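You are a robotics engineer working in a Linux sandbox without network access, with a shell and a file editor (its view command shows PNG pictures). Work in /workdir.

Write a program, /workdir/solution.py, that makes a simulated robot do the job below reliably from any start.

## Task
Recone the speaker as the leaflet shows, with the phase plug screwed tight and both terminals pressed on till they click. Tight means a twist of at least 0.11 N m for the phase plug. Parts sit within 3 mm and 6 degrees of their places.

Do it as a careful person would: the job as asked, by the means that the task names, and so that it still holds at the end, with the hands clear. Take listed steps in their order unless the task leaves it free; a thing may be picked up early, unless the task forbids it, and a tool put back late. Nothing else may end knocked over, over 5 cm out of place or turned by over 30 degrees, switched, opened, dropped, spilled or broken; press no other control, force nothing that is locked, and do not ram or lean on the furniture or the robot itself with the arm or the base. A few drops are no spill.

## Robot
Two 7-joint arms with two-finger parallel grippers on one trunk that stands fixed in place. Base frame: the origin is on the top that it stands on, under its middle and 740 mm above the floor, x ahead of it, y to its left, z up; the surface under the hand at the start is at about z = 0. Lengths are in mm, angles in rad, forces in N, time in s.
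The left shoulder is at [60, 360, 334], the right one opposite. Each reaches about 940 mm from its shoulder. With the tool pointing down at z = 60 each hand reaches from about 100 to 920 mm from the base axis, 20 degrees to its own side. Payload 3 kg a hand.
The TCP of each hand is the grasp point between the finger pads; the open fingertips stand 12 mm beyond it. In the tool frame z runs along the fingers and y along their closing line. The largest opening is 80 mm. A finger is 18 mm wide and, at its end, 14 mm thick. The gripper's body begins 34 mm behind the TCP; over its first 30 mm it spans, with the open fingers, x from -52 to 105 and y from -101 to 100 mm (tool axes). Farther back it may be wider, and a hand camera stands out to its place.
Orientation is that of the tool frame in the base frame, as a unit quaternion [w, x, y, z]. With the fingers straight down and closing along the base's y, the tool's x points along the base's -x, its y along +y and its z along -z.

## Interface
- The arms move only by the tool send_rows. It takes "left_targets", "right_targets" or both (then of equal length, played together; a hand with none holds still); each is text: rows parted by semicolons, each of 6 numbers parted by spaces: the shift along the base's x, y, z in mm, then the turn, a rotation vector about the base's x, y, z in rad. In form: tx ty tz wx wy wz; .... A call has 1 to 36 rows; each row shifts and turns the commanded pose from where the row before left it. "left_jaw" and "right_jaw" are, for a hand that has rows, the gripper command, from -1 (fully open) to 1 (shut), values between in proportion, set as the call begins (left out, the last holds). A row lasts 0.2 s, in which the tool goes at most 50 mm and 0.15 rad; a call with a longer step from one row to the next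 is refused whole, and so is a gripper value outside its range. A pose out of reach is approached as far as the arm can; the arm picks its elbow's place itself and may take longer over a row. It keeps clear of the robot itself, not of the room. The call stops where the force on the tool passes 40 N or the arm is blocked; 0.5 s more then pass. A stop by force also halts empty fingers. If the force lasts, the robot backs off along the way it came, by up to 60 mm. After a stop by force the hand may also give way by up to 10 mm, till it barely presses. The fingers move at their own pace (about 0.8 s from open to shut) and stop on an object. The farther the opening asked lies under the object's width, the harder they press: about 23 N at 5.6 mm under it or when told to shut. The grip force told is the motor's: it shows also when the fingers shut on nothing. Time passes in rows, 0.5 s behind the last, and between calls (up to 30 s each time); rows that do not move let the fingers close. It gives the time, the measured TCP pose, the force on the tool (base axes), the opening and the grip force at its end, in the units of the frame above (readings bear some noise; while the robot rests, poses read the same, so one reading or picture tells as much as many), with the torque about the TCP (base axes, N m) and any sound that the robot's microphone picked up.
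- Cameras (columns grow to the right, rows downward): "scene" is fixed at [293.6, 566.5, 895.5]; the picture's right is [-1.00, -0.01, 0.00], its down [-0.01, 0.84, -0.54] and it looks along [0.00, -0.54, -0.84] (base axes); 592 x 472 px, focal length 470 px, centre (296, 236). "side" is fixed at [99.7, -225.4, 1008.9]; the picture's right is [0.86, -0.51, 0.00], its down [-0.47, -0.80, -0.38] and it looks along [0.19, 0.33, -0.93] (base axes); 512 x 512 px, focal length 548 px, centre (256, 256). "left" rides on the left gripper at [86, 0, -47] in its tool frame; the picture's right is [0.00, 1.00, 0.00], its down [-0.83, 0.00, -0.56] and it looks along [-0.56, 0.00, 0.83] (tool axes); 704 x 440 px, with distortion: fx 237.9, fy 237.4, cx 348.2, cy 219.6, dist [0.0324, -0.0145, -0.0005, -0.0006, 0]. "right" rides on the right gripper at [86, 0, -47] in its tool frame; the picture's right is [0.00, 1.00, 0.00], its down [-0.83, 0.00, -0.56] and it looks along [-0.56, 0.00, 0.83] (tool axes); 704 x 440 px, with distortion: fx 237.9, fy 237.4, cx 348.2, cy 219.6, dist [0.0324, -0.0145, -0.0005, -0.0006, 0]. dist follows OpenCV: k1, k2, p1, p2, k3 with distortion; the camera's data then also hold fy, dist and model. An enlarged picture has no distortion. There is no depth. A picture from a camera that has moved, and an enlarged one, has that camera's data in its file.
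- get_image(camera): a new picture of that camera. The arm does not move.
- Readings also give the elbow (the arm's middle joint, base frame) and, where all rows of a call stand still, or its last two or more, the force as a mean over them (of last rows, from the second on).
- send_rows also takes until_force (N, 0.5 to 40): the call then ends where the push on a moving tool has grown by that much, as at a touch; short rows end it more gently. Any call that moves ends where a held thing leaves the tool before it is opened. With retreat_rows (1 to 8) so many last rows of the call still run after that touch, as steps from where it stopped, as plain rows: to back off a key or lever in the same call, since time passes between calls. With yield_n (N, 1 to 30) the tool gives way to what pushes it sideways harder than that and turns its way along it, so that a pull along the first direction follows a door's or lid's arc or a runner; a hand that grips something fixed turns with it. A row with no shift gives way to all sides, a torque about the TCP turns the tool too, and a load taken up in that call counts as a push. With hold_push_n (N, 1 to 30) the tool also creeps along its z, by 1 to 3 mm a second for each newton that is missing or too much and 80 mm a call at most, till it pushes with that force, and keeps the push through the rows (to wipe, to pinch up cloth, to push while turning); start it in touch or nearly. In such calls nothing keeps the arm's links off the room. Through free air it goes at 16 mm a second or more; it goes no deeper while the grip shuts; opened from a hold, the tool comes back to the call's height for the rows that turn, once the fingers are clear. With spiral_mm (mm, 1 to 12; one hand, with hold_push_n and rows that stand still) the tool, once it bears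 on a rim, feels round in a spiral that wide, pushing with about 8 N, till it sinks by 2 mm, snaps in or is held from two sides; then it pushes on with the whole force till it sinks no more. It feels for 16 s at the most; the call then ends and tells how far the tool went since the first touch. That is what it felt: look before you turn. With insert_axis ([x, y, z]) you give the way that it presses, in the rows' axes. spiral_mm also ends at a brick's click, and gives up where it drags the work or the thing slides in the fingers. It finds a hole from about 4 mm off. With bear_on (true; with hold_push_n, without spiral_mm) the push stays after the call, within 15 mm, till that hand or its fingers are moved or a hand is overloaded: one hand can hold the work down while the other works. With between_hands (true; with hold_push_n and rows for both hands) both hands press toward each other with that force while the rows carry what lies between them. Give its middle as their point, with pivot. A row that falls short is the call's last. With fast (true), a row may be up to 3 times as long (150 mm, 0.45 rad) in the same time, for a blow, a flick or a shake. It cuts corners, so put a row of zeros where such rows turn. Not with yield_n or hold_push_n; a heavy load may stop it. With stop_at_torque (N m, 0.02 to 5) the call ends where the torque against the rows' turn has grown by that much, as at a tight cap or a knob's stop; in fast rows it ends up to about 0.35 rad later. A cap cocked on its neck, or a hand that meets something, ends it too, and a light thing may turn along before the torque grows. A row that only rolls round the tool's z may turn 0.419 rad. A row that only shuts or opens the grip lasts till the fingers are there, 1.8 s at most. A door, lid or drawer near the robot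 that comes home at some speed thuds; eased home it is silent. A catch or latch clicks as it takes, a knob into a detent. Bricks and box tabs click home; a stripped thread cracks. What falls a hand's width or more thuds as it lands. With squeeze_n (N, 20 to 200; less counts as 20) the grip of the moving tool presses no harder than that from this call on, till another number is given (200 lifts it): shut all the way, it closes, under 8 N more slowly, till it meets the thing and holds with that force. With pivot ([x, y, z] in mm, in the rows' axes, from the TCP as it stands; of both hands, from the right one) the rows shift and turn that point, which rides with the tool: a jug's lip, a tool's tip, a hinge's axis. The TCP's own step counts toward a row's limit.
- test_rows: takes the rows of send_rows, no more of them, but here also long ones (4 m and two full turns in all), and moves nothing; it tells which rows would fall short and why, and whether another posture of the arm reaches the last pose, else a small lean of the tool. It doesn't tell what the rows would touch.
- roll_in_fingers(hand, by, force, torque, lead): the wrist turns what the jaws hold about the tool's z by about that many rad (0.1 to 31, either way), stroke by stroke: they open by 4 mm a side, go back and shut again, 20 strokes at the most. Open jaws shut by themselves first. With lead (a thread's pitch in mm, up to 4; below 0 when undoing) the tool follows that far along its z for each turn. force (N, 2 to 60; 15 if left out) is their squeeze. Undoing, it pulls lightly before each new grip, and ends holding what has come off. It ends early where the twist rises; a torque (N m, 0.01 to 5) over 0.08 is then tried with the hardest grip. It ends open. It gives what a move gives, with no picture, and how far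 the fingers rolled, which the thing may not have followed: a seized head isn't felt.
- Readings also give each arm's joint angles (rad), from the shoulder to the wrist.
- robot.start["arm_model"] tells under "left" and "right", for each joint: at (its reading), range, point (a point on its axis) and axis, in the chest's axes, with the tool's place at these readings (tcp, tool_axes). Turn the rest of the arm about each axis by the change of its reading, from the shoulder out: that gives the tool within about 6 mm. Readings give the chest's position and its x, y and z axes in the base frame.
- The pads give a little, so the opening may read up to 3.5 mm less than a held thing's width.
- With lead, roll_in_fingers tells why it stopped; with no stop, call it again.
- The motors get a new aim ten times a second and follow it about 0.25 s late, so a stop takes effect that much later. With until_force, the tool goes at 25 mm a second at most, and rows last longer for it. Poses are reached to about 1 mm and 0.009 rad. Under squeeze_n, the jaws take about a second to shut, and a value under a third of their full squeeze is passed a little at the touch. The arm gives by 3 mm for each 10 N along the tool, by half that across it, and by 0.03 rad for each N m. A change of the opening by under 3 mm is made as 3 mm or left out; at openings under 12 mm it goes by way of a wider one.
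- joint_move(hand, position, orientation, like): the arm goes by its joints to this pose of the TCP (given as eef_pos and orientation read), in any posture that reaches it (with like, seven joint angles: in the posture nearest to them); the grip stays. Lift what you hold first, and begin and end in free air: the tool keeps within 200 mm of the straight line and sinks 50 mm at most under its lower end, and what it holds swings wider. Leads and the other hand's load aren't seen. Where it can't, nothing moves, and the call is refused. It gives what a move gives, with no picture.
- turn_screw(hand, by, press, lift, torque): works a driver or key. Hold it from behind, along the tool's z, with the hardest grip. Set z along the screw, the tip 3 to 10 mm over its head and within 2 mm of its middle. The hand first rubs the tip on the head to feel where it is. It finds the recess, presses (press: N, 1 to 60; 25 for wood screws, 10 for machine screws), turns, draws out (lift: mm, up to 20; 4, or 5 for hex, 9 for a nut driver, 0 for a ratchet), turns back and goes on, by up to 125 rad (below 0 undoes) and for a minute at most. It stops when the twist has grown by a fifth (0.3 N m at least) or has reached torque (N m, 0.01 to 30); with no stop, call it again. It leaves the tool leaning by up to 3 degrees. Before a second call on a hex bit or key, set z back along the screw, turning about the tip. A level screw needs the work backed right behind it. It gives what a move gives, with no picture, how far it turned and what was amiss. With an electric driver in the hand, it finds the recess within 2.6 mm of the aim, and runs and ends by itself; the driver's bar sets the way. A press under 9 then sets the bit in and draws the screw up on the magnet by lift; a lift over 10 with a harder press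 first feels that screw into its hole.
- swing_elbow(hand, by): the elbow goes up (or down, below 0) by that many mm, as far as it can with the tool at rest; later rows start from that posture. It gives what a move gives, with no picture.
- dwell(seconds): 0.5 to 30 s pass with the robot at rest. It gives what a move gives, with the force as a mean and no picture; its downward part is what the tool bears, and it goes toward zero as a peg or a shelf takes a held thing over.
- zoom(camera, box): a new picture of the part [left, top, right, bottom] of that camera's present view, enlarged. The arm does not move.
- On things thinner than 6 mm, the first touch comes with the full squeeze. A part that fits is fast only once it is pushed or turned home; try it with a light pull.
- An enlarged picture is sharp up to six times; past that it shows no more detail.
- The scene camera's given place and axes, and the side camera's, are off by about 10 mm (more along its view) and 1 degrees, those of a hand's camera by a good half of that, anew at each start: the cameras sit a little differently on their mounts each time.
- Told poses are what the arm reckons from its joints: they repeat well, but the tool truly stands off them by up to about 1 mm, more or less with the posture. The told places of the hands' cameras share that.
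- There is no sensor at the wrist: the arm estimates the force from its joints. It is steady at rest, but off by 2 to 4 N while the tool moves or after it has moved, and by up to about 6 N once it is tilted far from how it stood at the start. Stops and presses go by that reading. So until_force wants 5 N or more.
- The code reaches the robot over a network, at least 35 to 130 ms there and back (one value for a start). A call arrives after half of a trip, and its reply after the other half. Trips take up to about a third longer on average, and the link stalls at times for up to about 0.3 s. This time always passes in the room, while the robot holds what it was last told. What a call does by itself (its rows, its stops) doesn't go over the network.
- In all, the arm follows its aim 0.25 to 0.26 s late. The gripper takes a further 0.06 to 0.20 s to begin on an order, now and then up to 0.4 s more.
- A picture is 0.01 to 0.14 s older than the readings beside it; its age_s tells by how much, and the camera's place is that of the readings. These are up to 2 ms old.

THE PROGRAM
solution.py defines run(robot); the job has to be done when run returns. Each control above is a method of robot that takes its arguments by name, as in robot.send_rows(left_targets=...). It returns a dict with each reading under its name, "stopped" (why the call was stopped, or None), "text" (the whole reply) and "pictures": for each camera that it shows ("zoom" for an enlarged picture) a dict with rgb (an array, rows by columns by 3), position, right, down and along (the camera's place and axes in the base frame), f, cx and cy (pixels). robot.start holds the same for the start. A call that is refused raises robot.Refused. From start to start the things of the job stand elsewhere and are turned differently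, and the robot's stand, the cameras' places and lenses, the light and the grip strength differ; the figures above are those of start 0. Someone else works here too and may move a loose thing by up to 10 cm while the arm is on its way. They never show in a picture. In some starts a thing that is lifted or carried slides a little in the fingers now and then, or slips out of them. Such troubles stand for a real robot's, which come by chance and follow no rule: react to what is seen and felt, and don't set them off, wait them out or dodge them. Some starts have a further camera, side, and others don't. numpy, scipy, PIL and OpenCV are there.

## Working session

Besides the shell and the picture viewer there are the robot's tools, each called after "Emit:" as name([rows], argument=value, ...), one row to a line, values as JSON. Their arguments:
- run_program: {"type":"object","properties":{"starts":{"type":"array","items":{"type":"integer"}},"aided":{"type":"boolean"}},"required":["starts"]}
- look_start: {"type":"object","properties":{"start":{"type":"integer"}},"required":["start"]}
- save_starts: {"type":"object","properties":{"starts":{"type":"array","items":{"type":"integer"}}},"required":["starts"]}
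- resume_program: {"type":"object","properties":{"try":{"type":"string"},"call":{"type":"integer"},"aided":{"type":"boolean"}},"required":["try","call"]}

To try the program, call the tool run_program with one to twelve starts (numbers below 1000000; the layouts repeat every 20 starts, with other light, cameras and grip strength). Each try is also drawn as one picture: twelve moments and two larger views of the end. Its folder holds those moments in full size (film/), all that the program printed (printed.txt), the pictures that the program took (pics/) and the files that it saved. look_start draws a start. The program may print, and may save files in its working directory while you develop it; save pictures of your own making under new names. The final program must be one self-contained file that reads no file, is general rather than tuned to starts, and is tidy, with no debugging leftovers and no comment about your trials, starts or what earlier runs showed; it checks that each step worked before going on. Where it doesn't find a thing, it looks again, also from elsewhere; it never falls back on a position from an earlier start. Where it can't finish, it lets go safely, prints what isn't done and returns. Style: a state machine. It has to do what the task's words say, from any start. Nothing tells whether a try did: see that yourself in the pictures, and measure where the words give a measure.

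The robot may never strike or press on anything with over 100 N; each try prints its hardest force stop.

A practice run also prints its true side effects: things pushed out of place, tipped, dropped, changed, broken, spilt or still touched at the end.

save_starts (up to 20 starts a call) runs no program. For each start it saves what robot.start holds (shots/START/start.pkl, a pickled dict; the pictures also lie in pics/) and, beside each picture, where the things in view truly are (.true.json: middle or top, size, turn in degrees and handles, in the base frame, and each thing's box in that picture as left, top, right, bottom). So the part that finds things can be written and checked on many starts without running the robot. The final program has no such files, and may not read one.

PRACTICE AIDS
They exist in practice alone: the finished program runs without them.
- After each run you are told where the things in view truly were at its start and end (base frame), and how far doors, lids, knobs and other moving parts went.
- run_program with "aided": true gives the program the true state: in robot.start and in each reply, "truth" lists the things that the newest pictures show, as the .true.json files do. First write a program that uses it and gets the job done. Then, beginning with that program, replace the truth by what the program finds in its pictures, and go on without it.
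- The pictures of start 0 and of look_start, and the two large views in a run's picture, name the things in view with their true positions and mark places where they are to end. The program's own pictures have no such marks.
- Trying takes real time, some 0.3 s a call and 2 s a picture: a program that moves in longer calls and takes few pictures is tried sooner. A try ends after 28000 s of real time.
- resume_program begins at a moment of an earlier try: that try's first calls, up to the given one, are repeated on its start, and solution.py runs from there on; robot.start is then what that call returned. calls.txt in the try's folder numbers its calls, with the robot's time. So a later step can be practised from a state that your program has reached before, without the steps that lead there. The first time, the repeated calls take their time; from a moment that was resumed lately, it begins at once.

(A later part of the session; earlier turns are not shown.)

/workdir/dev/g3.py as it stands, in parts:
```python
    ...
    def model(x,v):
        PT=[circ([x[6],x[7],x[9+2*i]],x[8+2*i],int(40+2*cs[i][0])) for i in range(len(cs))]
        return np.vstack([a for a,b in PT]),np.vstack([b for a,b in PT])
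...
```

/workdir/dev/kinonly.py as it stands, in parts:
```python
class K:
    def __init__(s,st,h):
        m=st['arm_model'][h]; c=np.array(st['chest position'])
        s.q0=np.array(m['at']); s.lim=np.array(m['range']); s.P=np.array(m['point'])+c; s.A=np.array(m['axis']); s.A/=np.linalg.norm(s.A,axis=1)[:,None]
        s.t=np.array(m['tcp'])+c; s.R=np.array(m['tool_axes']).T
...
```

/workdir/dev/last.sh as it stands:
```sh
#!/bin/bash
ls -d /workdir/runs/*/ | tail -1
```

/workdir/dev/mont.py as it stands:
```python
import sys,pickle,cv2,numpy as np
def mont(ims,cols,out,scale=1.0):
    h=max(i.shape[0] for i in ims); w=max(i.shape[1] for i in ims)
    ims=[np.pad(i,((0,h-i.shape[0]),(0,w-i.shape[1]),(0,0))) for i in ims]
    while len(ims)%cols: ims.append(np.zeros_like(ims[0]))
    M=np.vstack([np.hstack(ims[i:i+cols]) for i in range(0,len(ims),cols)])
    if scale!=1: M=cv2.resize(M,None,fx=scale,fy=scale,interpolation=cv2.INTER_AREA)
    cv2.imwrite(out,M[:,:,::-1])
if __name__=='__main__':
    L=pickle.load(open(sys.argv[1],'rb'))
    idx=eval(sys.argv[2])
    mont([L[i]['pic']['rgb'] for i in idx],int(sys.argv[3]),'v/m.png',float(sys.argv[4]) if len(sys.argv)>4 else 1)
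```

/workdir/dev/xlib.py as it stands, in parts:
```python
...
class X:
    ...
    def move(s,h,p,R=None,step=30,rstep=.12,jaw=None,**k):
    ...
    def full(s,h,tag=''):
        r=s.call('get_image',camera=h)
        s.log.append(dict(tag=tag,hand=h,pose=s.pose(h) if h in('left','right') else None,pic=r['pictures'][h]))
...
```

```bash
cd /workdir && python3 dev/mont.py $(dev/last.sh)log.pkl "range(5)" 3 0.7; head -12 $(dev/last.sh)printed.txt | cut -c1-320
```

```text
['stopped', 'text', 't', 'left_eef_pos', 'left_orientation', 'left_force', 'left_wrist_torque', 'left_opening', 'left_grasp_force', 'left_joint angles', 'left_elbow', 'right_eef_pos', 'right_orientation', 'right_force', 'right_wrist_torque', 'right_opening', 'right_grasp_force', 'right_joint angles', 'right_elbow', 'ch
jaw 28 28.0 0.0 [0.4, 0.8, 2.4]
   truth 268.4 [('red terminal', [405.0, -193.0, 15.0], 63.0, 0, [5.0, 25.0])]
right [2.449, 0.81, -1.461, 2.841, 1.016, 0.342, 0.571] [-68.9, -146.8, 545.0] 268.4
jm [ 0.  -0.7  0.5] [0. 0. 4.]
right [0.36, -0.127, 0.096, 2.78, 0.024, 0.489, 0.428] [96.0, -338.2, 658.0] 272.6
[ 405.3 -192.6  150.3]
go r [ 405. -193.   24.] at [ 405.1 -193.    24.2] F [-0.3, -0.3, 1.9] op 34.0 0.2 t 276.5
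jaw 0 14.8 38.1 [-0.2, -0.2, 2.0]
jm [-0.1  0.   0. ] [ 0. -2.  4.]
right [0.913, 0.033, 0.225, 2.581, -0.016, 0.527, 1.148] [101.1, -277.0, 647.0] 282.1
right [0.929, 0.253, 0.185, 2.569, -0.148, 0.326, 1.244] [141.9, -224.0, 620.1] 283.1
```

View /workdir/v/m.png

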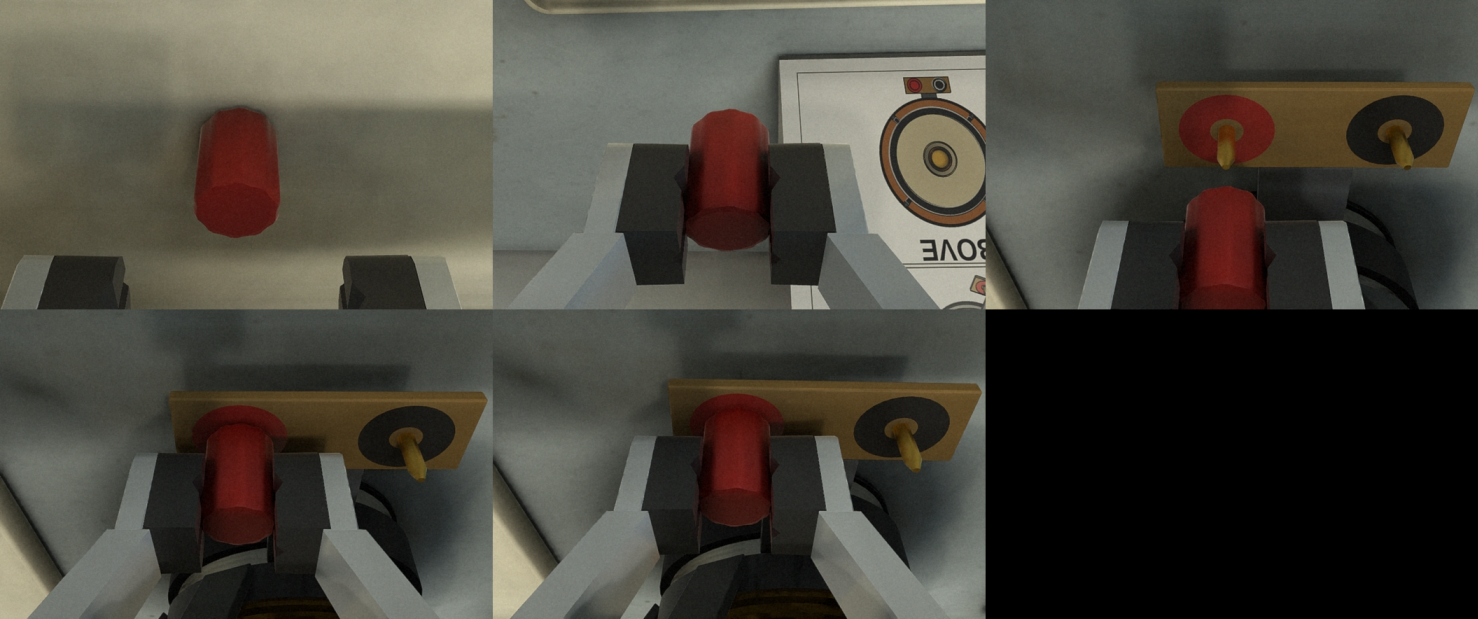

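```bash
cd /workdir && cat > dev/c1.py <<'EOF'
import pickle,sys,glob,cv2,numpy as np
sys.path.insert(0,'dev')
from mont import mont
ims=[]
for d,i in [('runs/007_start103',1),('runs/007_start105',0),('runs/007_start111',1),('runs/007_start114',0),('runs/007_start119',1)]:
    L=pickle.load(open(d+'/log.pkl','rb'))
    rgb=L[i]['pic']['rgb']
    l=np.log(cv2.GaussianBlur(rgb.astype(np.float32),(0,0),.8)+8)
    rg=l[...,0]-l[...,1]; yb=(l[...,0]+l[...,1])/2-l[...,2]
    print(np.median(rg),np.median(yb),np.median(l))
    rg-=np.median(rg); yb-=np.median(yb)
    f=lambda a,lo,hi: cv2.applyColorMap(np.clip((a-lo)/(hi-lo)*255,0,255).astype(np.uint8),cv2.COLORMAP_TURBO)[...,::-1]
    ims+=[rgb,f(yb,-.15,.45),f(rg,-.3,.9)]
mont(ims,3,'v/m.png',.75)
EOF
python3 dev/c1.py
```

```text
-0.03408003 0.00045108795 4.744025
0.04820776 0.15659952 4.946347
0.058401346 0.15189552 4.9071217
-0.0073599815 0.08262062 4.7814302
0.023108006 0.06814766 4.65829
```

View /workdir/v/m.png

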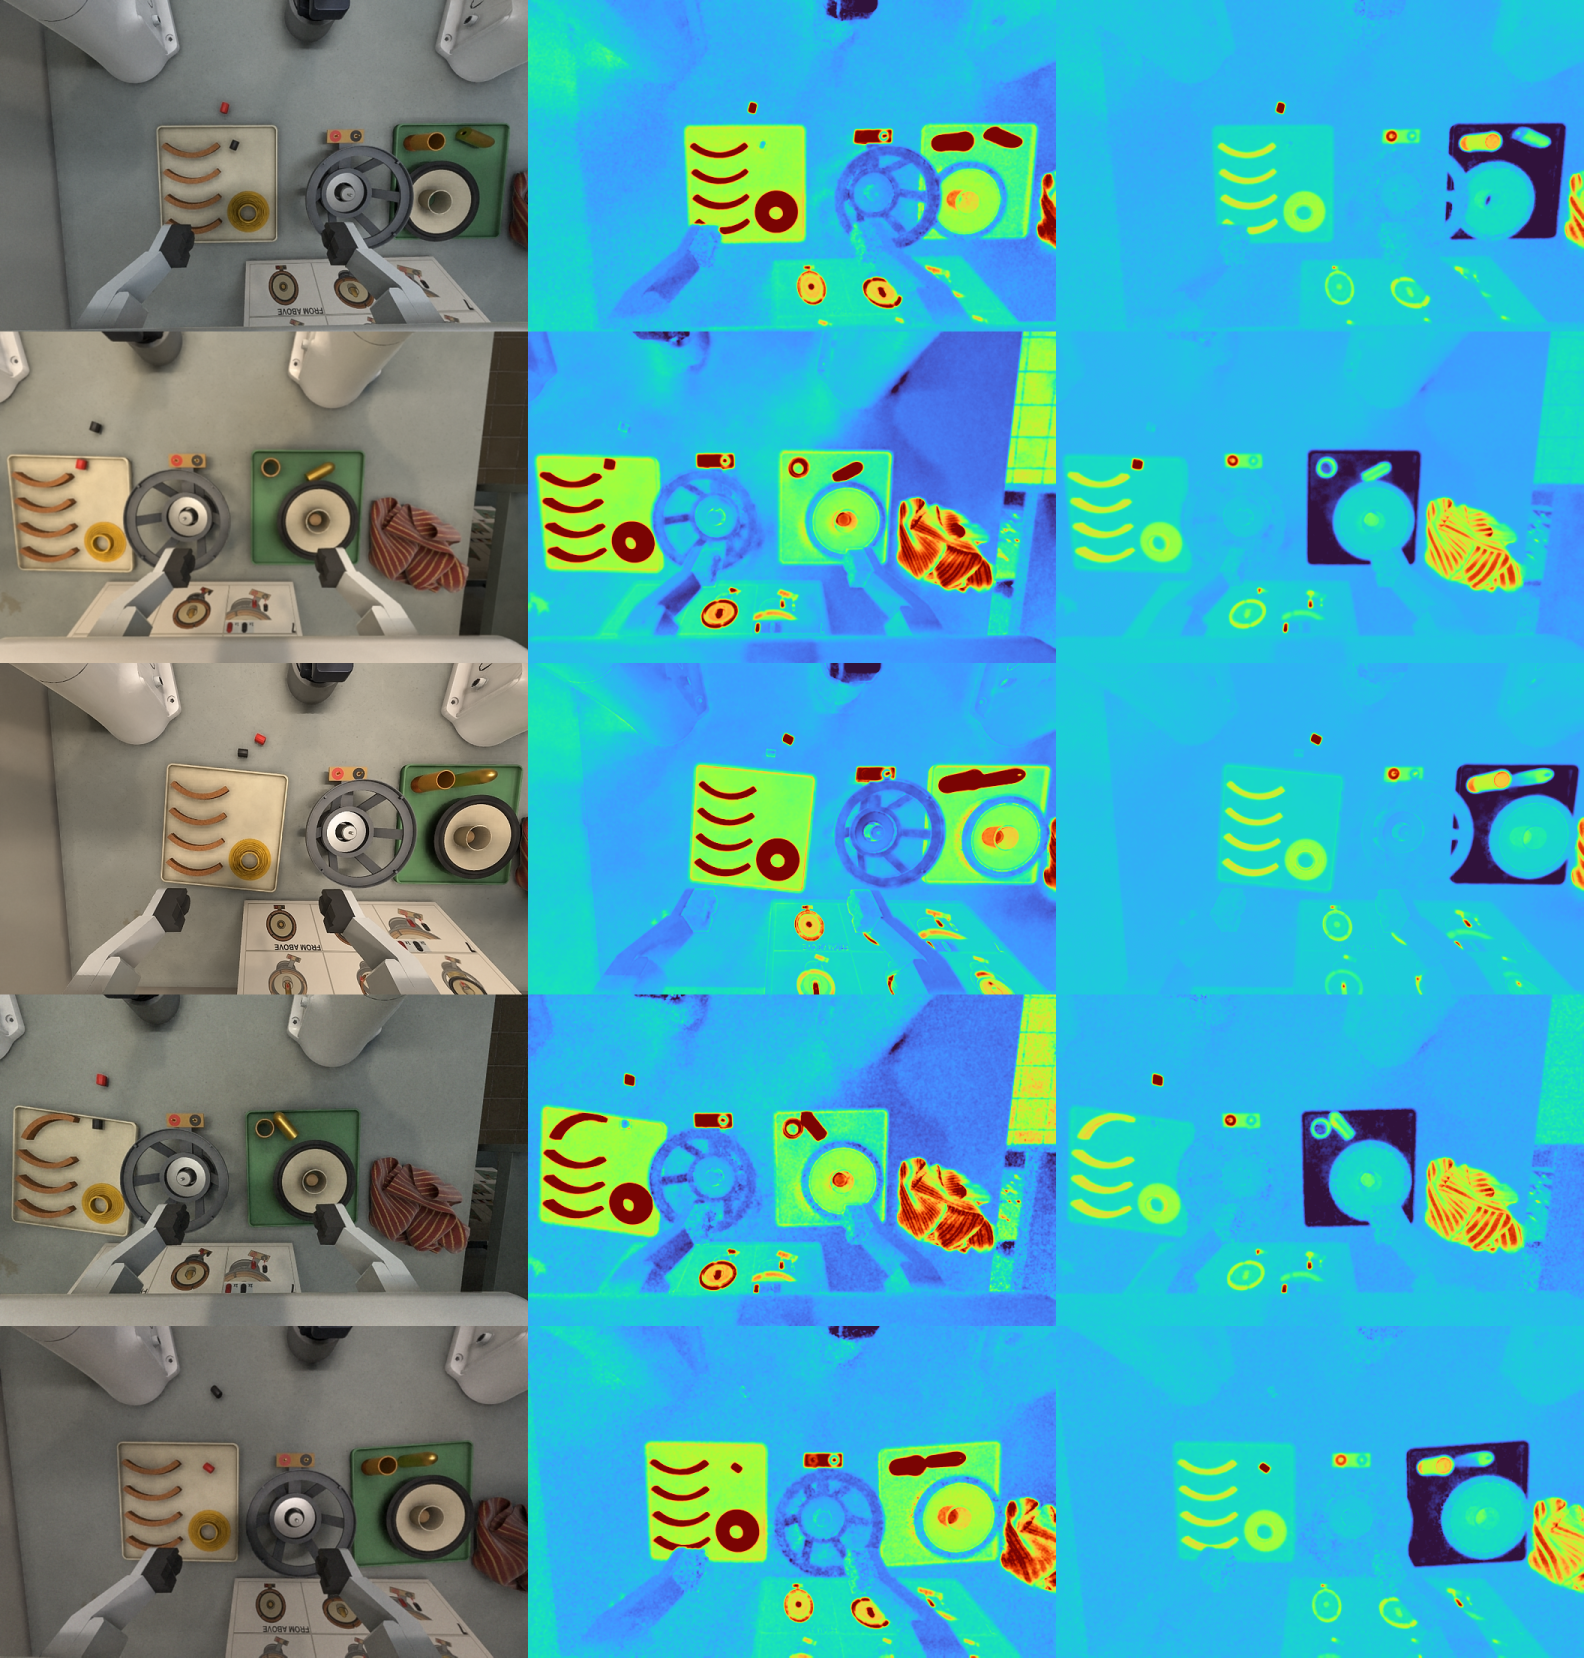

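```bash
mkdir -p /workdir/src && cd /workdir && cat > src/a_geometry.py <<'EOF'
"""Recone a loudspeaker with a two-armed robot.

Everything is found with the hand cameras: a search by colour proposes poses, and a fit of the
thing's edges makes them exact. A state machine (class Job) then takes the leaflet's steps in
order: find the part, pick it, stand it up if it lies, seat it, fasten it, and check it.

Lengths are in mm and angles in rad. A pose is a 4 x 4 matrix, in the base frame unless said otherwise.
"""
import itertools
import math
from dataclasses import dataclass, field

import cv2
import numpy as np

DEG = math.pi / 180


# ---------------------------------------------------------------------------------------------
# Poses
# ---------------------------------------------------------------------------------------------

def shift(x=0.0, y=0.0, z=0.0):
    pose = np.eye(4)
    pose[:3, 3] = x, y, z
    return pose


def turn(x=0.0, y=0.0, z=0.0):
    """The pose that turns by a rotation vector."""
    pose = np.eye(4)
    pose[:3, :3] = cv2.Rodrigues(np.array([x, y, z], float))[0]
    return pose


def nudge(step):
    """The pose made of a shift and a rotation vector."""
    return shift(*step[:3]) @ turn(*step[3:])


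def invert(pose):
    return np.linalg.inv(pose)


def apply(pose, points):
    return np.asarray(points, float) @ pose[:3, :3].T + pose[:3, 3]


def difference(start, end):
    """The shift and the rotation vector, in base axes, that lead from one pose to another."""
    rotation = cv2.Rodrigues(end[:3, :3] @ start[:3, :3].T)[0].ravel()
    return np.r_[end[:3, 3] - start[:3, 3], rotation]


def length(vectors):
    return np.linalg.norm(vectors, axis=-1)


def lean(pose, other=np.eye(4)):
    """The angle between the z axes of two poses."""
    return math.acos(np.clip(pose[:3, 2] @ other[:3, 2], -1, 1))


def angles(count, span=2 * math.pi):
    return np.arange(count) * span / count


def from_quaternion(w, x, y, z):
    size = math.hypot(x, y, z)
    return turn(*np.array([x, y, z]) * 2 * math.atan2(size, w) / max(size, 1e-12))


def to_quaternion(pose):
    vector = difference(np.eye(4), pose)[3:]
    angle = length(vector)
    return [math.cos(angle / 2)] + (vector * math.sin(angle / 2) / max(angle, 1e-12)).tolist()


def pointing(heading=0.0, tilt=0.0):
    """The tool pointing down with its camera behind it; a tilt leans the wrist along the heading."""
    return turn(z=heading) @ turn(y=tilt) @ np.diag([-1.0, 1.0, -1.0, 1.0])


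# ---------------------------------------------------------------------------------------------
# Shapes. Each tells its surface points, the edges seen from an eye, and what it hides.
# ---------------------------------------------------------------------------------------------

class Box:
    def __init__(self, low, high, at=np.eye(4), drawn=True):
        self.low, self.high = np.minimum(low, high).astype(float), np.maximum(low, high).astype(float)
        self.at, self.back, self.drawn = at, invert(at), drawn

    def _ticks(self, axis, spacing):
        count = int((self.high[axis] - self.low[axis]) / spacing) + 2
        return np.linspace(self.low[axis], self.high[axis], count)

    def surface(self, spacing):
        faces = []
        for axis in range(3):
            ticks = [self._ticks(i, math.inf if i == axis else spacing) for i in range(3)]
            faces.append(np.stack(np.meshgrid(*ticks), -1).reshape(-1, 3))
        return apply(self.at, np.vstack(faces))

    def edges(self, eye, spacing):
        points, tangents = [np.empty((0, 3))], [np.empty((0, 3))]
        for axis in range(3):
            if self.drawn and self.high[axis] - self.low[axis] > 2.5:
                ticks = [self._ticks(i, spacing if i == axis else math.inf) for i in range(3)]
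                ticks[axis] = (ticks[axis][1:] + ticks[axis][:-1]) / 2
                points.append(np.stack(np.meshgrid(*ticks), -1).reshape(-1, 3))
                tangents.append(np.tile(self.at[:3, axis], (len(points[-1]), 1)))
        return apply(self.at, np.vstack(points)), np.vstack(tangents)

    def hides(self, points, eye):
        points = apply(self.back, points)
        rays = apply(self.back, eye) - points + 1e-9
        near, far = (self.low + 0.05 - points) / rays, (self.high - 0.05 - points) / rays
        enter, leave = np.minimum(near, far).max(1), np.maximum(near, far).min(1)
        return (leave > np.maximum(enter, 0)) & (enter < 1)


class Lathe:
    """A profile of (radius, height) pairs swept about z, by `span` to either side of x.

    `rings` are the circles that show as edges; `outlined` adds the silhouette of the walls.
    """

    def __init__(self, profile, rings=(), at=np.eye(4), span=math.pi, outlined=False):
        self.profile, self.rings = np.array(profile, float), rings
        self.at, self.back, self.span, self.outlined = at, invert(at), span, outlined
        self.along = np.diff(self.profile, axis=0)
        self.normal = self.along[:, ::-1] * [1, -1] / length(self.along)[:, None]
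        self.level = (self.normal * self.profile[:-1]).sum(1)

    def _sections(self, spacing):
        """Points along the profile, with the number of the segment that each lies on."""
        counts = (length(self.along) / spacing).astype(int) + 1
        segment = np.repeat(np.arange(len(counts)), counts)
        share = np.concatenate([(np.arange(n) + 0.5) / n for n in counts])
        return self.profile[segment] + share[:, None] * self.along[segment], segment

    def _ring(self, radius, height, spacing):
        count = max(12, int(2 * self.span * radius / spacing))
        angle = ((np.arange(count) + 0.5) / count * 2 - 1) * self.span
        cos, sin = np.cos(angle), np.sin(angle)
        return np.c_[radius * cos, radius * sin, np.full(count, height)], np.c_[-sin, cos, 0 * cos]

    def surface(self, spacing):
        sections = np.vstack([self._sections(spacing)[0], self.profile])
        return apply(self.at, np.vstack([self._ring(r, z, spacing)[0] for r, z in sections]))

    def edges(self, eye, spacing):
        found = [(np.empty((0, 3)), np.empty((0, 3)))] + [self._ring(r, z, spacing) for r, z in self.rings]
        if self.outlined:
            eye = apply(self.back, eye)
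            sections, segment = self._sections(spacing)
            outward, upward = self.normal[segment].T
            cos = (self.level[segment] - upward * eye[2]) / (outward * math.hypot(*eye[:2]) + 1e-9)
            for side in (1, -1):
                angle = math.atan2(eye[1], eye[0]) + side * np.arccos(np.clip(cos, -1, 1))
                radial = np.c_[np.cos(angle), np.sin(angle)]
                points = np.c_[radial * sections[:, :1], sections[:, 1]]
                tangents = np.cross(np.c_[radial * outward[:, None], upward], eye - points)
                found.append((points[abs(cos) < 1], (tangents / length(tangents)[:, None])[abs(cos) < 1]))
        points, tangents = map(np.vstack, zip(*found))
        return apply(self.at, points), tangents @ self.at[:3, :3].T

    def hides(self, points, eye):
        points = apply(self.back, points)
        rays = apply(self.back, eye) - points
        reach = length(rays)[:, None]
        (x, y, z), (dx, dy, dz) = points.T[:, :, None], (rays / reach).T[:, :, None]
        outward, upward = self.normal.T
        start, rate = self.level - upward * z, -upward * dz
        a = outward ** 2 * (dx * dx + dy * dy) - rate ** 2 + 1e-14
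        b = outward ** 2 * (x * dx + y * dy) - start * rate
        c = outward ** 2 * (x * x + y * y) - start ** 2
        root = np.sqrt(np.maximum(b * b - a * c, 0))
        hidden = np.zeros(len(points), bool)
        for t in ((-b - root) / a, (-b + root) / a):
            radius = np.hypot(x + t * dx, y + t * dy)
            dr, dh = radius - self.profile[:-1, 0], z + t * dz - self.profile[:-1, 1]
            share = (dr * self.along[:, 0] + dh * self.along[:, 1]) / (self.along ** 2).sum(1)
            hit = (t > 1.5) & (t < reach) & (abs(share - 0.5) <= 0.5) & (abs(dr * outward + dh * upward) < 1e-3)
            hidden |= (hit & (x + t * dx >= radius * math.cos(self.span))).any(1)
        return hidden
EOF
cat > src/b_models.py <<'EOF'


# ---------------------------------------------------------------------------------------------
# The things of the job. A part's origin is at its foot and its z axis points up when it is seated.
# ---------------------------------------------------------------------------------------------

class Model:
    """A kind of thing: its shapes, its colour, and the ways in which it rests on a flat top."""

    def __init__(self, name, shapes, colour, margin, symmetry=None, rolls=False, marks=None):
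        self.name, self.shapes, self.colour, self.margin = name, shapes, colour, margin
        self.symmetry, self.rolls, self.marks = symmetry, rolls, marks or shapes
        self.surface = np.vstack([shape.surface(1.5) for shape in shapes])
        self.height = self.surface[:, 2].max()
        self.radius = length(self.surface[:, :2]).max()
        self.rests = [(np.eye(4), symmetry)]
        if rolls:
            lying = shift(-self.height / 2, 0, self.radius) @ turn(y=90 * DEG)
            self.rests.append((lying, 2 * math.pi))

    def probes(self, rest):
        """Pairs of points just inside and just outside of the coloured outline, seen from above."""
        points = apply(rest, np.vstack([shape.surface(1.0) for shape in self.marks]))
        corner = points[:, :2].min(0) - 5
        cells = np.rint((points[:, :2] - corner) * 2).astype(int)
        mask = np.zeros(cells.max(0)[::-1] + 10, np.uint8)
        mask[cells[:, 1], cells[:, 0]] = 1
        mask = cv2.morphologyEx(mask, cv2.MORPH_CLOSE, np.ones((4, 4), np.uint8))
        outline = max(cv2.findContours(mask, cv2.RETR_EXTERNAL, cv2.CHAIN_APPROX_NONE)[0], key=len)[:, 0] / 2
        chosen = np.linspace(0, len(outline), 32, endpoint=False).astype(int)
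        inward = (np.roll(outline, -5, 0) - np.roll(outline, 5, 0))[chosen, ::-1] * [1, -1]
        inward = np.c_[inward / length(inward)[:, None], np.zeros(len(chosen))]
        rim = np.array([(*xy, points[length(points[:, :2] - xy) < 2.5, 2].mean()) for xy in outline[chosen] + corner])
        return rim + self.margin * inward, rim - self.margin * inward


@dataclass(eq=False)
class Thing:
    model: Model
    pose: np.ndarray
    quality: float = 0.0

    @property
    def middle(self):
        return apply(self.pose, (0, 0, self.model.height / 2))

    def hides(self, points, eye):
        back = invert(self.pose)
        points, eye = apply(back, points), apply(back, eye)
        return np.any([shape.hides(points, eye) for shape in self.model.shapes], axis=0)


def tray_model(name, colour, half_x, half_y, rim):
    wall, corner = 4.0, 12.0
    shapes = [Box((-half_x, -half_y, 0), (half_x, half_y, TRAY_FLOOR), drawn=False)]
    for quarter in range(4):
        far, wide = (half_x, half_y) if quarter % 2 == 0 else (half_y, half_x)
        at = turn(z=quarter * 90 * DEG)
        shapes.append(Box((far - wall, corner - wide, 0), (far, wide - corner, rim), at))
        shapes.append(Lathe([(corner, 0), (corner, rim), (corner - wall, rim), (corner - wall, 0)], span=45 * DEG,
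                            at=at @ shift(far - corner, wide - corner) @ turn(z=45 * DEG)))
    return Model(name, shapes, colour, 8, symmetry=math.pi)


def terminal_model(colour):
    body = Lathe([(0, 0), (7.6, 0), (7.6, 20), (0, 20)], [(7.5, 0), (7.5, 20)], outlined=True)
    return Model(colour + " terminal", [body], colour, 3, rolls=True)


TRAY_FLOOR = 5.0
GASKET_RADIUS, GASKET_SPAN = 82.5, 0.745
PINS = {"black": shift(-111, 20, 34.2), "red": shift(-111, -20, 34.2)}

BOARD = Box((-124, -36, 31), (-98, 36, 34.2))
BASKET = Model("basket", [
    Lathe([(91, 77), (91, 85.5), (89.3, 85.5), (89.3, 81), (74, 81), (74, 77), (91, 77)],
          [(91, 77), (91, 85.5), (89.3, 85.5), (74, 81), (74, 77)]),
    Lathe([(49, 0), (49, 43.6), (40, 43.6), (40, 33.6), (20, 33.6), (20, 12), (14.3, 12), (14.3, 47.5),
           (12.5, 49.6), (0, 49.6)], [(49, 43.6), (40, 43.6), (40, 33.6), (20, 33.6), (14.3, 47.5), (12.5, 49.6)]),
    *[Box((84, -2, 81), (91, 2, 86), turn(z=angle + 45 * DEG)) for angle in angles(4)],
    *[Lathe([(2, 0), (2, 7), (0, 10.3)], [(11.5, 0), (4, 0)], at=pin) for pin in PINS.values()],
    BOARD], "warm", 3, symmetry=2 * math.pi, marks=[BOARD])
LEAFLET = Model("leaflet", [Box((0, -210, 0), (3, 210, 326), turn(y=36 * DEG))], "paper", 10, symmetry=2 * math.pi)
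TRAYS = [tray_model("cream tray", "cream", 125, 125, 13), tray_model("green tray", "green", 125, 120, 17)]

COIL = Model("voice coil", [Lathe([(14.9, 0), (16.7, 0), (16.7, 50), (14.9, 50), (14.9, 0)],
                                  [(16.7, 0), (16.7, 50), (14.9, 50)], outlined=True)], "warm", 2.5, rolls=True)
SPIDER = Model("spider", [Lathe([(17.3, 0), (46, 0), (46, 1), (20.4, 1), (20.4, 11.5), (17.3, 11.5), (17.3, 0)],
                                [(46, 0), (46, 1), (20.4, 11.5), (17.3, 11.5), (17.3, 0)])], "warm", 4)
CONE = Model("cone", [
    Lathe([(17.3, 0), (40, 15), (66, 25.6), (71.5, 29), (77, 25.6), (84.5, 25.6)], [(66, 25.6), (84.5, 25.2)]),
    Lathe([(17.3, 4), (24.8, 28), (23.4, 28)], [(24.8, 28), (23.4, 28)])], "dark", 6)
GASKET = Model("gasket", [
    Lathe([(77, 0), (88, 0), (88, 12), (77, 12), (77, 0)], [(77, 0), (88, 0), (88, 12), (77, 12)],
          at=shift(-GASKET_RADIUS), span=GASKET_SPAN),
    *[Box((77, 0, 0), (88, -0.3 * end, 12), shift(-GASKET_RADIUS) @ turn(z=end * GASKET_SPAN)) for end in (1, -1)],
], "warm", 3, symmetry=2 * math.pi)
PLUG = Model("phase plug", [Lathe([(0, 0), (13, 0)] + [(13 * math.cos(a), 47 + 16 * math.sin(a))
                                                       for a in np.linspace(0, math.pi / 2, 13)],
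                                  [(13, 0)], outlined=True)], "warm", 3, rolls=True)
BLACK, RED = terminal_model("black"), terminal_model("red")
EOF
cat > src/c_vision.py <<'EOF'


# ---------------------------------------------------------------------------------------------
# Vision
# ---------------------------------------------------------------------------------------------

def ramp(values, low, high):
    return np.clip((values - low) / (high - low), 0, 1)


def sample(image, pixels):
    """The image's values at these pixels, zero outside."""
    flat = pixels.reshape(-1, 2).astype(np.float32)
    rows = np.resize(flat, (len(flat) // 1024 + 1, 1024, 2))
    values = cv2.remap(image, rows, None, cv2.INTER_LINEAR)
    return values.reshape(-1, *image.shape[2:])[:len(flat)].reshape(pixels.shape[:-1] + image.shape[2:])


@dataclass
class Camera:
    """What is learned about a hand camera: its true pose in the told one, and its colour cast."""
    mount: np.ndarray = field(default_factory=lambda: np.eye(4))
    cast: np.ndarray = None


class Picture:
    def __init__(self, data, camera, fingers):
        self.camera, self.fingers = camera, fingers
        left, _, right = np.linalg.svd(np.array([data["right"], data["down"], data["along"]]).T)
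        self.told = shift(*data["position"])
        self.told[:3, :3] = left @ right
        self.focal, self.centre = data["f"], np.array([data["cx"], data["cy"]]) - 0.5
        self.rgb = rgb = np.asarray(data["rgb"], np.float32)
        self.size = np.array(rgb.shape[1::-1])
        lab = cv2.GaussianBlur(cv2.cvtColor(rgb / 255, cv2.COLOR_RGB2Lab), (0, 0), 0.9)
        self.slopes = [cv2.Scharr(lab, -1, 1 - axis, axis, scale=1 / 32) for axis in (0, 1)]
        self.grain = 0.3 + 2.5 * float(np.median(length(self.slopes[0])))
        red, green, blue = np.log(cv2.GaussianBlur(rgb, (0, 0), 0.8) + 8).transpose(2, 0, 1)
        chroma = np.array([red - green, (red + green) / 2 - blue])
        if camera.cast is None:
            camera.cast = np.median(chroma, axis=(1, 2), keepdims=True)
        self.redness, self.warmth = chroma - camera.cast
        self.light = (red + green + blue) / 3

    @property
    def pose(self):
        return self.told @ self.camera.mount

    @property
    def eye(self):
        return self.pose[:3, 3]

    def colour(self, name):
        """How well each pixel matches a colour, from 0 to 1."""
        if name == "warm":
            return ramp(self.warmth, 0.35, 0.55) * ramp(self.redness, 1.3, 1.1)
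        if name == "red":
            return ramp(self.redness - 0.5 * self.warmth, 0.3, 0.6)
        if name == "green":
            return ramp(self.redness, -0.08, -0.2)
        if name == "cream":
            return ramp(self.warmth, 0.1, 0.18) * ramp(self.redness, -0.08, 0.0)
        if name == "paper":
            return ramp(self.redness, 0.015, 0.05) * ramp(self.warmth, 0.2, 0.14)
        shade = ramp(self.light - np.percentile(self.light, 70), -0.4, -0.8)
        return shade * ramp(self.warmth, 0.5, 0.3) * ramp(abs(self.redness), 0.3, 0.15)

    def pixels(self, seen):
        """The pixels of points given in the camera's frame."""
        return seen[..., :2] * (self.focal / np.maximum(seen[..., 2:], 1)) + self.centre

    def project(self, points):
        return self.pixels(apply(invert(self.pose), points))

    def inside(self, pixels):
        return (abs(pixels - self.size / 2) < self.size / 2 - 4).all(-1)

    def shows(self, points, things):
        """Which of the points are in the picture and hidden neither by the things nor by the fingers."""
        shown = self.inside(self.project(points))
        for thing in (*things, self.fingers):
            shown[shown] = ~thing.hides(points[shown], self.eye)
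        return shown


class Edges:
    """A picture's edges near the expected outline of some things: a few candidates for each outline point."""

    def __init__(self, picture, things, others, reach):
        self.picture = picture
        found = []
        for thing in things:
            eye = apply(invert(thing.pose), picture.eye)
            for shape in thing.model.shapes:
                points, tangents = shape.edges(eye, 0.6 + thing.model.radius / 30)
                found.append((apply(thing.pose, points), tangents @ thing.pose[:3, :3].T))
        points, tangents = map(np.vstack, zip(*found))
        shown = picture.shows(points, [*things, *others])
        self.share = shown.sum() / (np.sum(~np.any([t.hides(points, picture.eye) for t in things], axis=0)) + 1)
        self.points = points = points[shown]
        self.pixels = picture.project(points)
        along = picture.project(points + 0.05 * tangents[shown]) - self.pixels
        along /= length(along)[:, None] + 1e-12
        self.normals = along[:, ::-1] * [1, -1]
        self.scale = picture.focal / np.maximum(apply(invert(picture.pose), points)[:, 2], 1)
        self.blur = np.hypot(0.25, 0.55 / self.scale)

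        width = int(min(reach * np.median(np.r_[self.scale, 1]), 40)) + 4
        offsets = np.arange(-width, width + 0.1, 0.5)
        across = self.pixels[:, None] + self.normals[:, None] * offsets[:, None]
        dx, dy = (sample(slope, across) for slope in picture.slopes)
        steep = length(dx * self.normals[:, None, :1] + dy * self.normals[:, None, 1:])
        askew = length(dx * along[:, None, :1] + dy * along[:, None, 1:])
        before, here, after = steep[:, :-2], steep[:, 1:-1], steep[:, 2:]
        peaks = (here > before) & (here >= after) & (askew[:, 1:-1] < 0.6 * here)
        strength = peaks * here ** 2 / (here ** 2 + picture.grain ** 2)
        offsets = offsets[1:-1] + 0.25 * (before - after) / np.minimum(before - 2 * here + after, -1e-6)
        best = np.argsort(-peaks.astype(float) * here * np.exp(-(offsets / width) ** 2), axis=1)[:, :5]
        self.offsets = np.take_along_axis(offsets, best, 1) / self.scale[:, None]
        self.strength = np.take_along_axis(strength, best, 1)

    def moved(self, motion, mount):
        """How far, in mm across itself, the outline goes when the things and the camera's mount move."""
        seen = apply(invert(self.picture.pose @ mount) @ motion, self.points)
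        return ((self.picture.pixels(seen) - self.pixels) * self.normals).sum(1) / self.scale


def fit(pictures, things, others, reach, slack, axes=np.eye(4), mount_slack=None):
    """Move the things, as one body, till their outlines lie on the pictures' edges.

    `slack` is how far they are expected to be off along and about `axes`; with `mount_slack` the
    camera's mount is corrected too. Each thing's quality becomes the share of its outline that is matched.
    """
    slack = np.r_[slack, mount_slack or []] + 1e-6
    total = np.zeros(len(slack))
    units = np.diag(np.resize([1e-2] * 3 + [1e-4] * 3, len(slack)))

    def motions(step):
        frame = axes.copy()
        frame[:3, 3] = things[0].middle
        return frame @ nudge(step[:6]) @ invert(frame), nudge(step[6:]) if mount_slack else np.eye(4)

    for window in (reach, reach / 2, reach / 5, 0):
        edges = [Edges(picture, things, others, window) for picture in pictures]
        offsets, strength, blur = (np.concatenate([getattr(e, name) for e in edges])
                                   for name in ("offsets", "strength", "blur"))
        if len(blur) < 12:
            things[0].quality = 0.0
            return 0.0
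        slopes = np.stack([np.concatenate([e.moved(*motions(unit)) for e in edges]) / unit.sum() for unit in units], 1)
        step = np.zeros(len(slack))
        for width in np.linspace(0.6, 0.25, 8) * window:
            misses = offsets - (slopes @ step)[:, None]
            match = strength * np.exp(-0.5 * misses ** 2 / (blur ** 2 + width ** 2)[:, None])
            weights = match / (match.sum(1, keepdims=True) + 0.2) * (40 * len(edges) / len(blur) / blur ** 2)[:, None]
            normal = slopes.T @ (slopes * weights.sum(1)[:, None]) + np.diag(slack ** -2.0)
            step = np.linalg.solve(normal, slopes.T @ (weights * offsets).sum(1) - total / slack ** 2)
        total += step
        motion, mount = motions(step)
        for thing in things:
            thing.pose = motion @ thing.pose
        pictures[0].camera.mount = pictures[0].camera.mount @ mount
    things[0].quality = match.max(1).mean() * min(1.0, 2.5 * max(e.share for e in edges))
    return things[0].quality


def propose(picture, model, rest, symmetry, floor, area, count):
    """The poses, resting within the area (x, y, x, y), where the picture best shows the model's colour."""
    colour = picture.colour(model.colour).astype(np.float32)
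    inner, outer = model.probes(rest)
    centre = np.r_[(inner[:, :2].min(0) + inner[:, :2].max(0)) / 2, 0]
    inner, outer, spacing = inner - centre, outer - centre, model.margin
    grid = np.stack(np.meshgrid(np.arange(area[0], area[2], spacing), np.arange(area[1], area[3], spacing)), -1)
    grid = np.dstack([grid, floor(grid)])
    size = 2 * int(length(inner[:, :2]).min() / spacing) + 3
    tinted = sample(colour, picture.project(grid + (0, 0, inner[:, 2].mean()))) > 0.5
    places = grid[cv2.dilate(tinted.astype(np.uint8), np.ones((size, size), np.uint8)) > 0]
    if not len(places):
        return []
    count_of_yaws = int(symmetry * length(inner[:, :2]).max() / spacing / 2) + 12 if symmetry else 1
    yaws = angles(count_of_yaws, symmetry or 0)
    back = invert(picture.pose)
    seen = apply(back, places).astype(np.float32)[:, None]
    scores = []
    for yaw in yaws:
        pixels = picture.pixels(seen + (np.r_[inner, outer] @ (back @ turn(z=yaw))[:3, :3].T).astype(np.float32))
        values = sample(colour, pixels).reshape(len(places), 2, -1)
        scores.append((values[:, 0] * (1.25 - values[:, 1])).mean(1))
    scores, poses = np.array(scores), []
    while len(poses) < count and scores.max() > 0.3:
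        yaw, place = np.unravel_index(scores.argmax(), scores.shape)
        poses.append(shift(*places[place]) @ turn(z=yaws[yaw]) @ shift(*-centre) @ rest)
        alike = np.cos(yaws - yaws[yaw]) > 0.7
        scores[np.ix_(alike, length(places - places[place]) < 4 * spacing)] = 0
    return poses
EOF
cat > dev/t1.py <<'EOF'
import sys,pickle,glob,time
sys.path.insert(0,'dev')
from mont import mont
exec(''.join(open(f).read() for f in sorted(glob.glob('src/[abc]_*.py'))))
np.set_printoptions(precision=2,suppress=True,linewidth=200)
class Fing:
    def __init__(s,T,op):
        s.shapes=[Box((-10,sd*(op/2-1),-11),(10,sd*(op/2+16),13),T) for sd in(1,-1)]+[Box((-11,sd*(op/2+2),-36),(11,sd*(op/2+28),-6),T) for sd in(1,-1)]
    def hides(s,p,e): return np.any([b.hides(p,e) for b in s.shapes],axis=0)
def mk(l,cam):
    T=np.eye(4); T[:3,3]=l['pose'][0]; T[:3,:3]=l['pose'][1]
    return Picture(l['pic'],cam,Fing(T,l.get('opening',80)))
def draw(pic,things,others=(),im=None,k=2,col=(0,255,0)):
    im=cv2.resize(pic.rgb.astype(np.uint8),None,fx=k,fy=k,interpolation=cv2.INTER_CUBIC) if im is None else im
    for t in things:
        e=Edges(pic,[t],[o for o in list(others)+list(things) if o is not t],0)
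        for u in e.pixels: cv2.circle(im,(int(round((u[0]+.5)*k-.5)),int(round((u[1]+.5)*k-.5))),0 if k<2 else 1,col,-1)
    return im
if __name__=='__main__':
  ims=[]
  for d in sorted(glob.glob('runs/007_*'))[:2]:
    L=pickle.load(open(d+'/log.pkl','rb')); cam=Camera(); pic=mk(L[1],cam)
    known=[]
    for m,n in [(BASKET,1),(TRAYS[0],1),(TRAYS[1],1),(LEAFLET,1),(CONE,1),(SPIDER,1),(GASKET,4),(COIL,1),(PLUG,1),(RED,1),(BLACK,1)]:
        t0=time.time(); C=[]
        for rest,sym in m.rests:
            for P in propose(pic,m,rest,sym,lambda g:np.zeros(g.shape[:-1])+(0 if m in(BASKET,LEAFLET,*TRAYS) else 3),(20,-500,700,500),3+n):
                t=Thing(m,P); C.append(t)
        t1=time.time()
        for t in C: fit([pic],[t],known,m.margin*(4 if m is BASKET else 1.5),[10,10,10 if m in(BASKET,LEAFLET,*TRAYS) else 3,0,0,.2])
        C.sort(key=lambda t:-t.quality)
        print(m.name,'%.2f %.2f'%(t1-t0,time.time()-t1),[(t.middle.round(0).tolist(),round(float(t.quality),2)) for t in C[:n+2]])
        known+=C[:n]
    ims.append(draw(pic,known))
  mont(ims,1,'v/m.png')
EOF
python3 dev/t1.py
```

```text
basket 0.76 0.21 [([114.0, 281.0, 31.0], 0.11), ([360.0, 218.0, 45.0], 0.11), ([120.0, 268.0, 34.0], 0.09)]
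cream tray 1.25 0.13 [([350.0, -203.0, 11.0], 0.84), ([350.0, -203.0, 11.0], 0.84), ([338.0, -204.0, 5.0], 0.53)]
green tray 0.65 0.15 [([328.0, 304.0, 15.0], 0.35), ([330.0, 311.0, 0.0], 0.34), ([330.0, 311.0, 0.0], 0.34)]
leaflet 1.51 0.08 [([532.0, -89.0, 118.0], 0.14), ([547.0, 86.0, 153.0], 0.14), ([486.0, -169.0, 133.0], 0.08)]
cone 0.09 0.15 [([350.0, 321.0, 21.0], 0.66), ([363.0, 94.0, 25.0], 0.29), ([373.0, 139.0, 17.0], 0.17)]
spider 0.06 0.09 [([351.0, -283.0, 10.0], 0.11), ([421.0, -230.0, 9.0], 0.05), ([213.0, 252.0, 8.0], 0.03)]
gasket 1.06 0.18 [([386.0, -268.0, 9.0], 0.89), ([332.0, -258.0, 9.0], 0.77), ([382.0, -281.0, 9.0], 0.73), ([277.0, -247.0, 10.0], 0.66), ([387.0, -254.0, 9.0], 0.64), ([333.0, -245.0, 9.0], 0.52)]
voice coil 1.50 0.25 [([244.0, 231.0, 18.0], 0.64), ([244.0, 230.0, 19.0], 0.54), ([246.0, 214.0, 19.0], 0.39)]
phase plug 0.80 0.21 [([219.0, 299.0, 15.0], 0.66), ([223.0, 299.0, 15.0], 0.59), ([224.0, 280.0, 34.0], 0.53)]
red terminal 0.04 0.19 [([101.0, -104.0, 13.0], 0.81), ([97.0, -104.0, 6.0], 0.58), ([97.0, -104.0, 6.0], 0.57)]
black terminal 0.61 0.18 [([272.0, -111.0, 14.0], 0.84), ([274.0, -113.0, 10.0], 0.77), ([274.0, -113.0, 10.0], 0.76)]
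basket 0.80 0.20 [([366.0, 239.0, 37.0], 0.15), ([355.0, 266.0, 44.0], 0.12), ([147.0, 341.0, 47.0], 0.1)]
cream tray 1.22 0.13 [([350.0, -190.0, 4.0], 0.88), ([350.0, -190.0, 4.0], 0.87), ([350.0, -190.0, 4.0], 0.87)]
green tray 0.55 0.16 [([347.0, 316.0, -12.0], 0.44), ([347.0, 316.0, -12.0], 0.44), ([344.0, 308.0, 5.0], 0.35)]
leaflet 1.47 0.08 [([565.0, 65.0, 147.0], 0.26), ([494.0, 166.0, 131.0], 0.24), ([478.0, -151.0, 126.0], 0.11)]
cone 0.08 0.12 [([382.0, 262.0, 13.0], 0.72), ([371.0, 92.0, 22.0], 0.37), ([381.0, 125.0, 17.0], 0.16)]
spider 0.05 0.13 [([410.0, -128.0, 8.0], 0.86), ([364.0, -264.0, 10.0], 0.16), ([423.0, -194.0, 12.0], 0.14)]
gasket 1.11 0.27 [([395.0, -244.0, 9.0], 0.8), ([340.0, -242.0, 11.0], 0.74), ([287.0, -243.0, 11.0], 0.73), ([339.0, -258.0, 10.0], 0.64), ([285.0, -228.0, 11.0], 0.56), ([284.0, -266.0, 10.0], 0.55)]
voice coil 1.54 0.31 [([260.0, 230.0, 14.0], 0.71), ([260.0, 230.0, 15.0], 0.7), ([260.0, 228.0, 16.0], 0.61)]
phase plug 0.77 0.29 [([252.0, 347.0, 9.0], 0.76), ([252.0, 346.0, 10.0], 0.75), ([248.0, 337.0, 9.0], 0.7)]
red terminal 0.08 0.23 [([190.0, -176.0, 7.0], 0.53), ([190.0, -176.0, 7.0], 0.53), ([254.0, 46.0, 15.0], 0.46)]
black terminal 0.62 0.16 [([266.0, -156.0, 9.0], 0.69), ([266.0, -156.0, 9.0], 0.68), ([264.0, -154.0, 13.0], 0.46)]
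```

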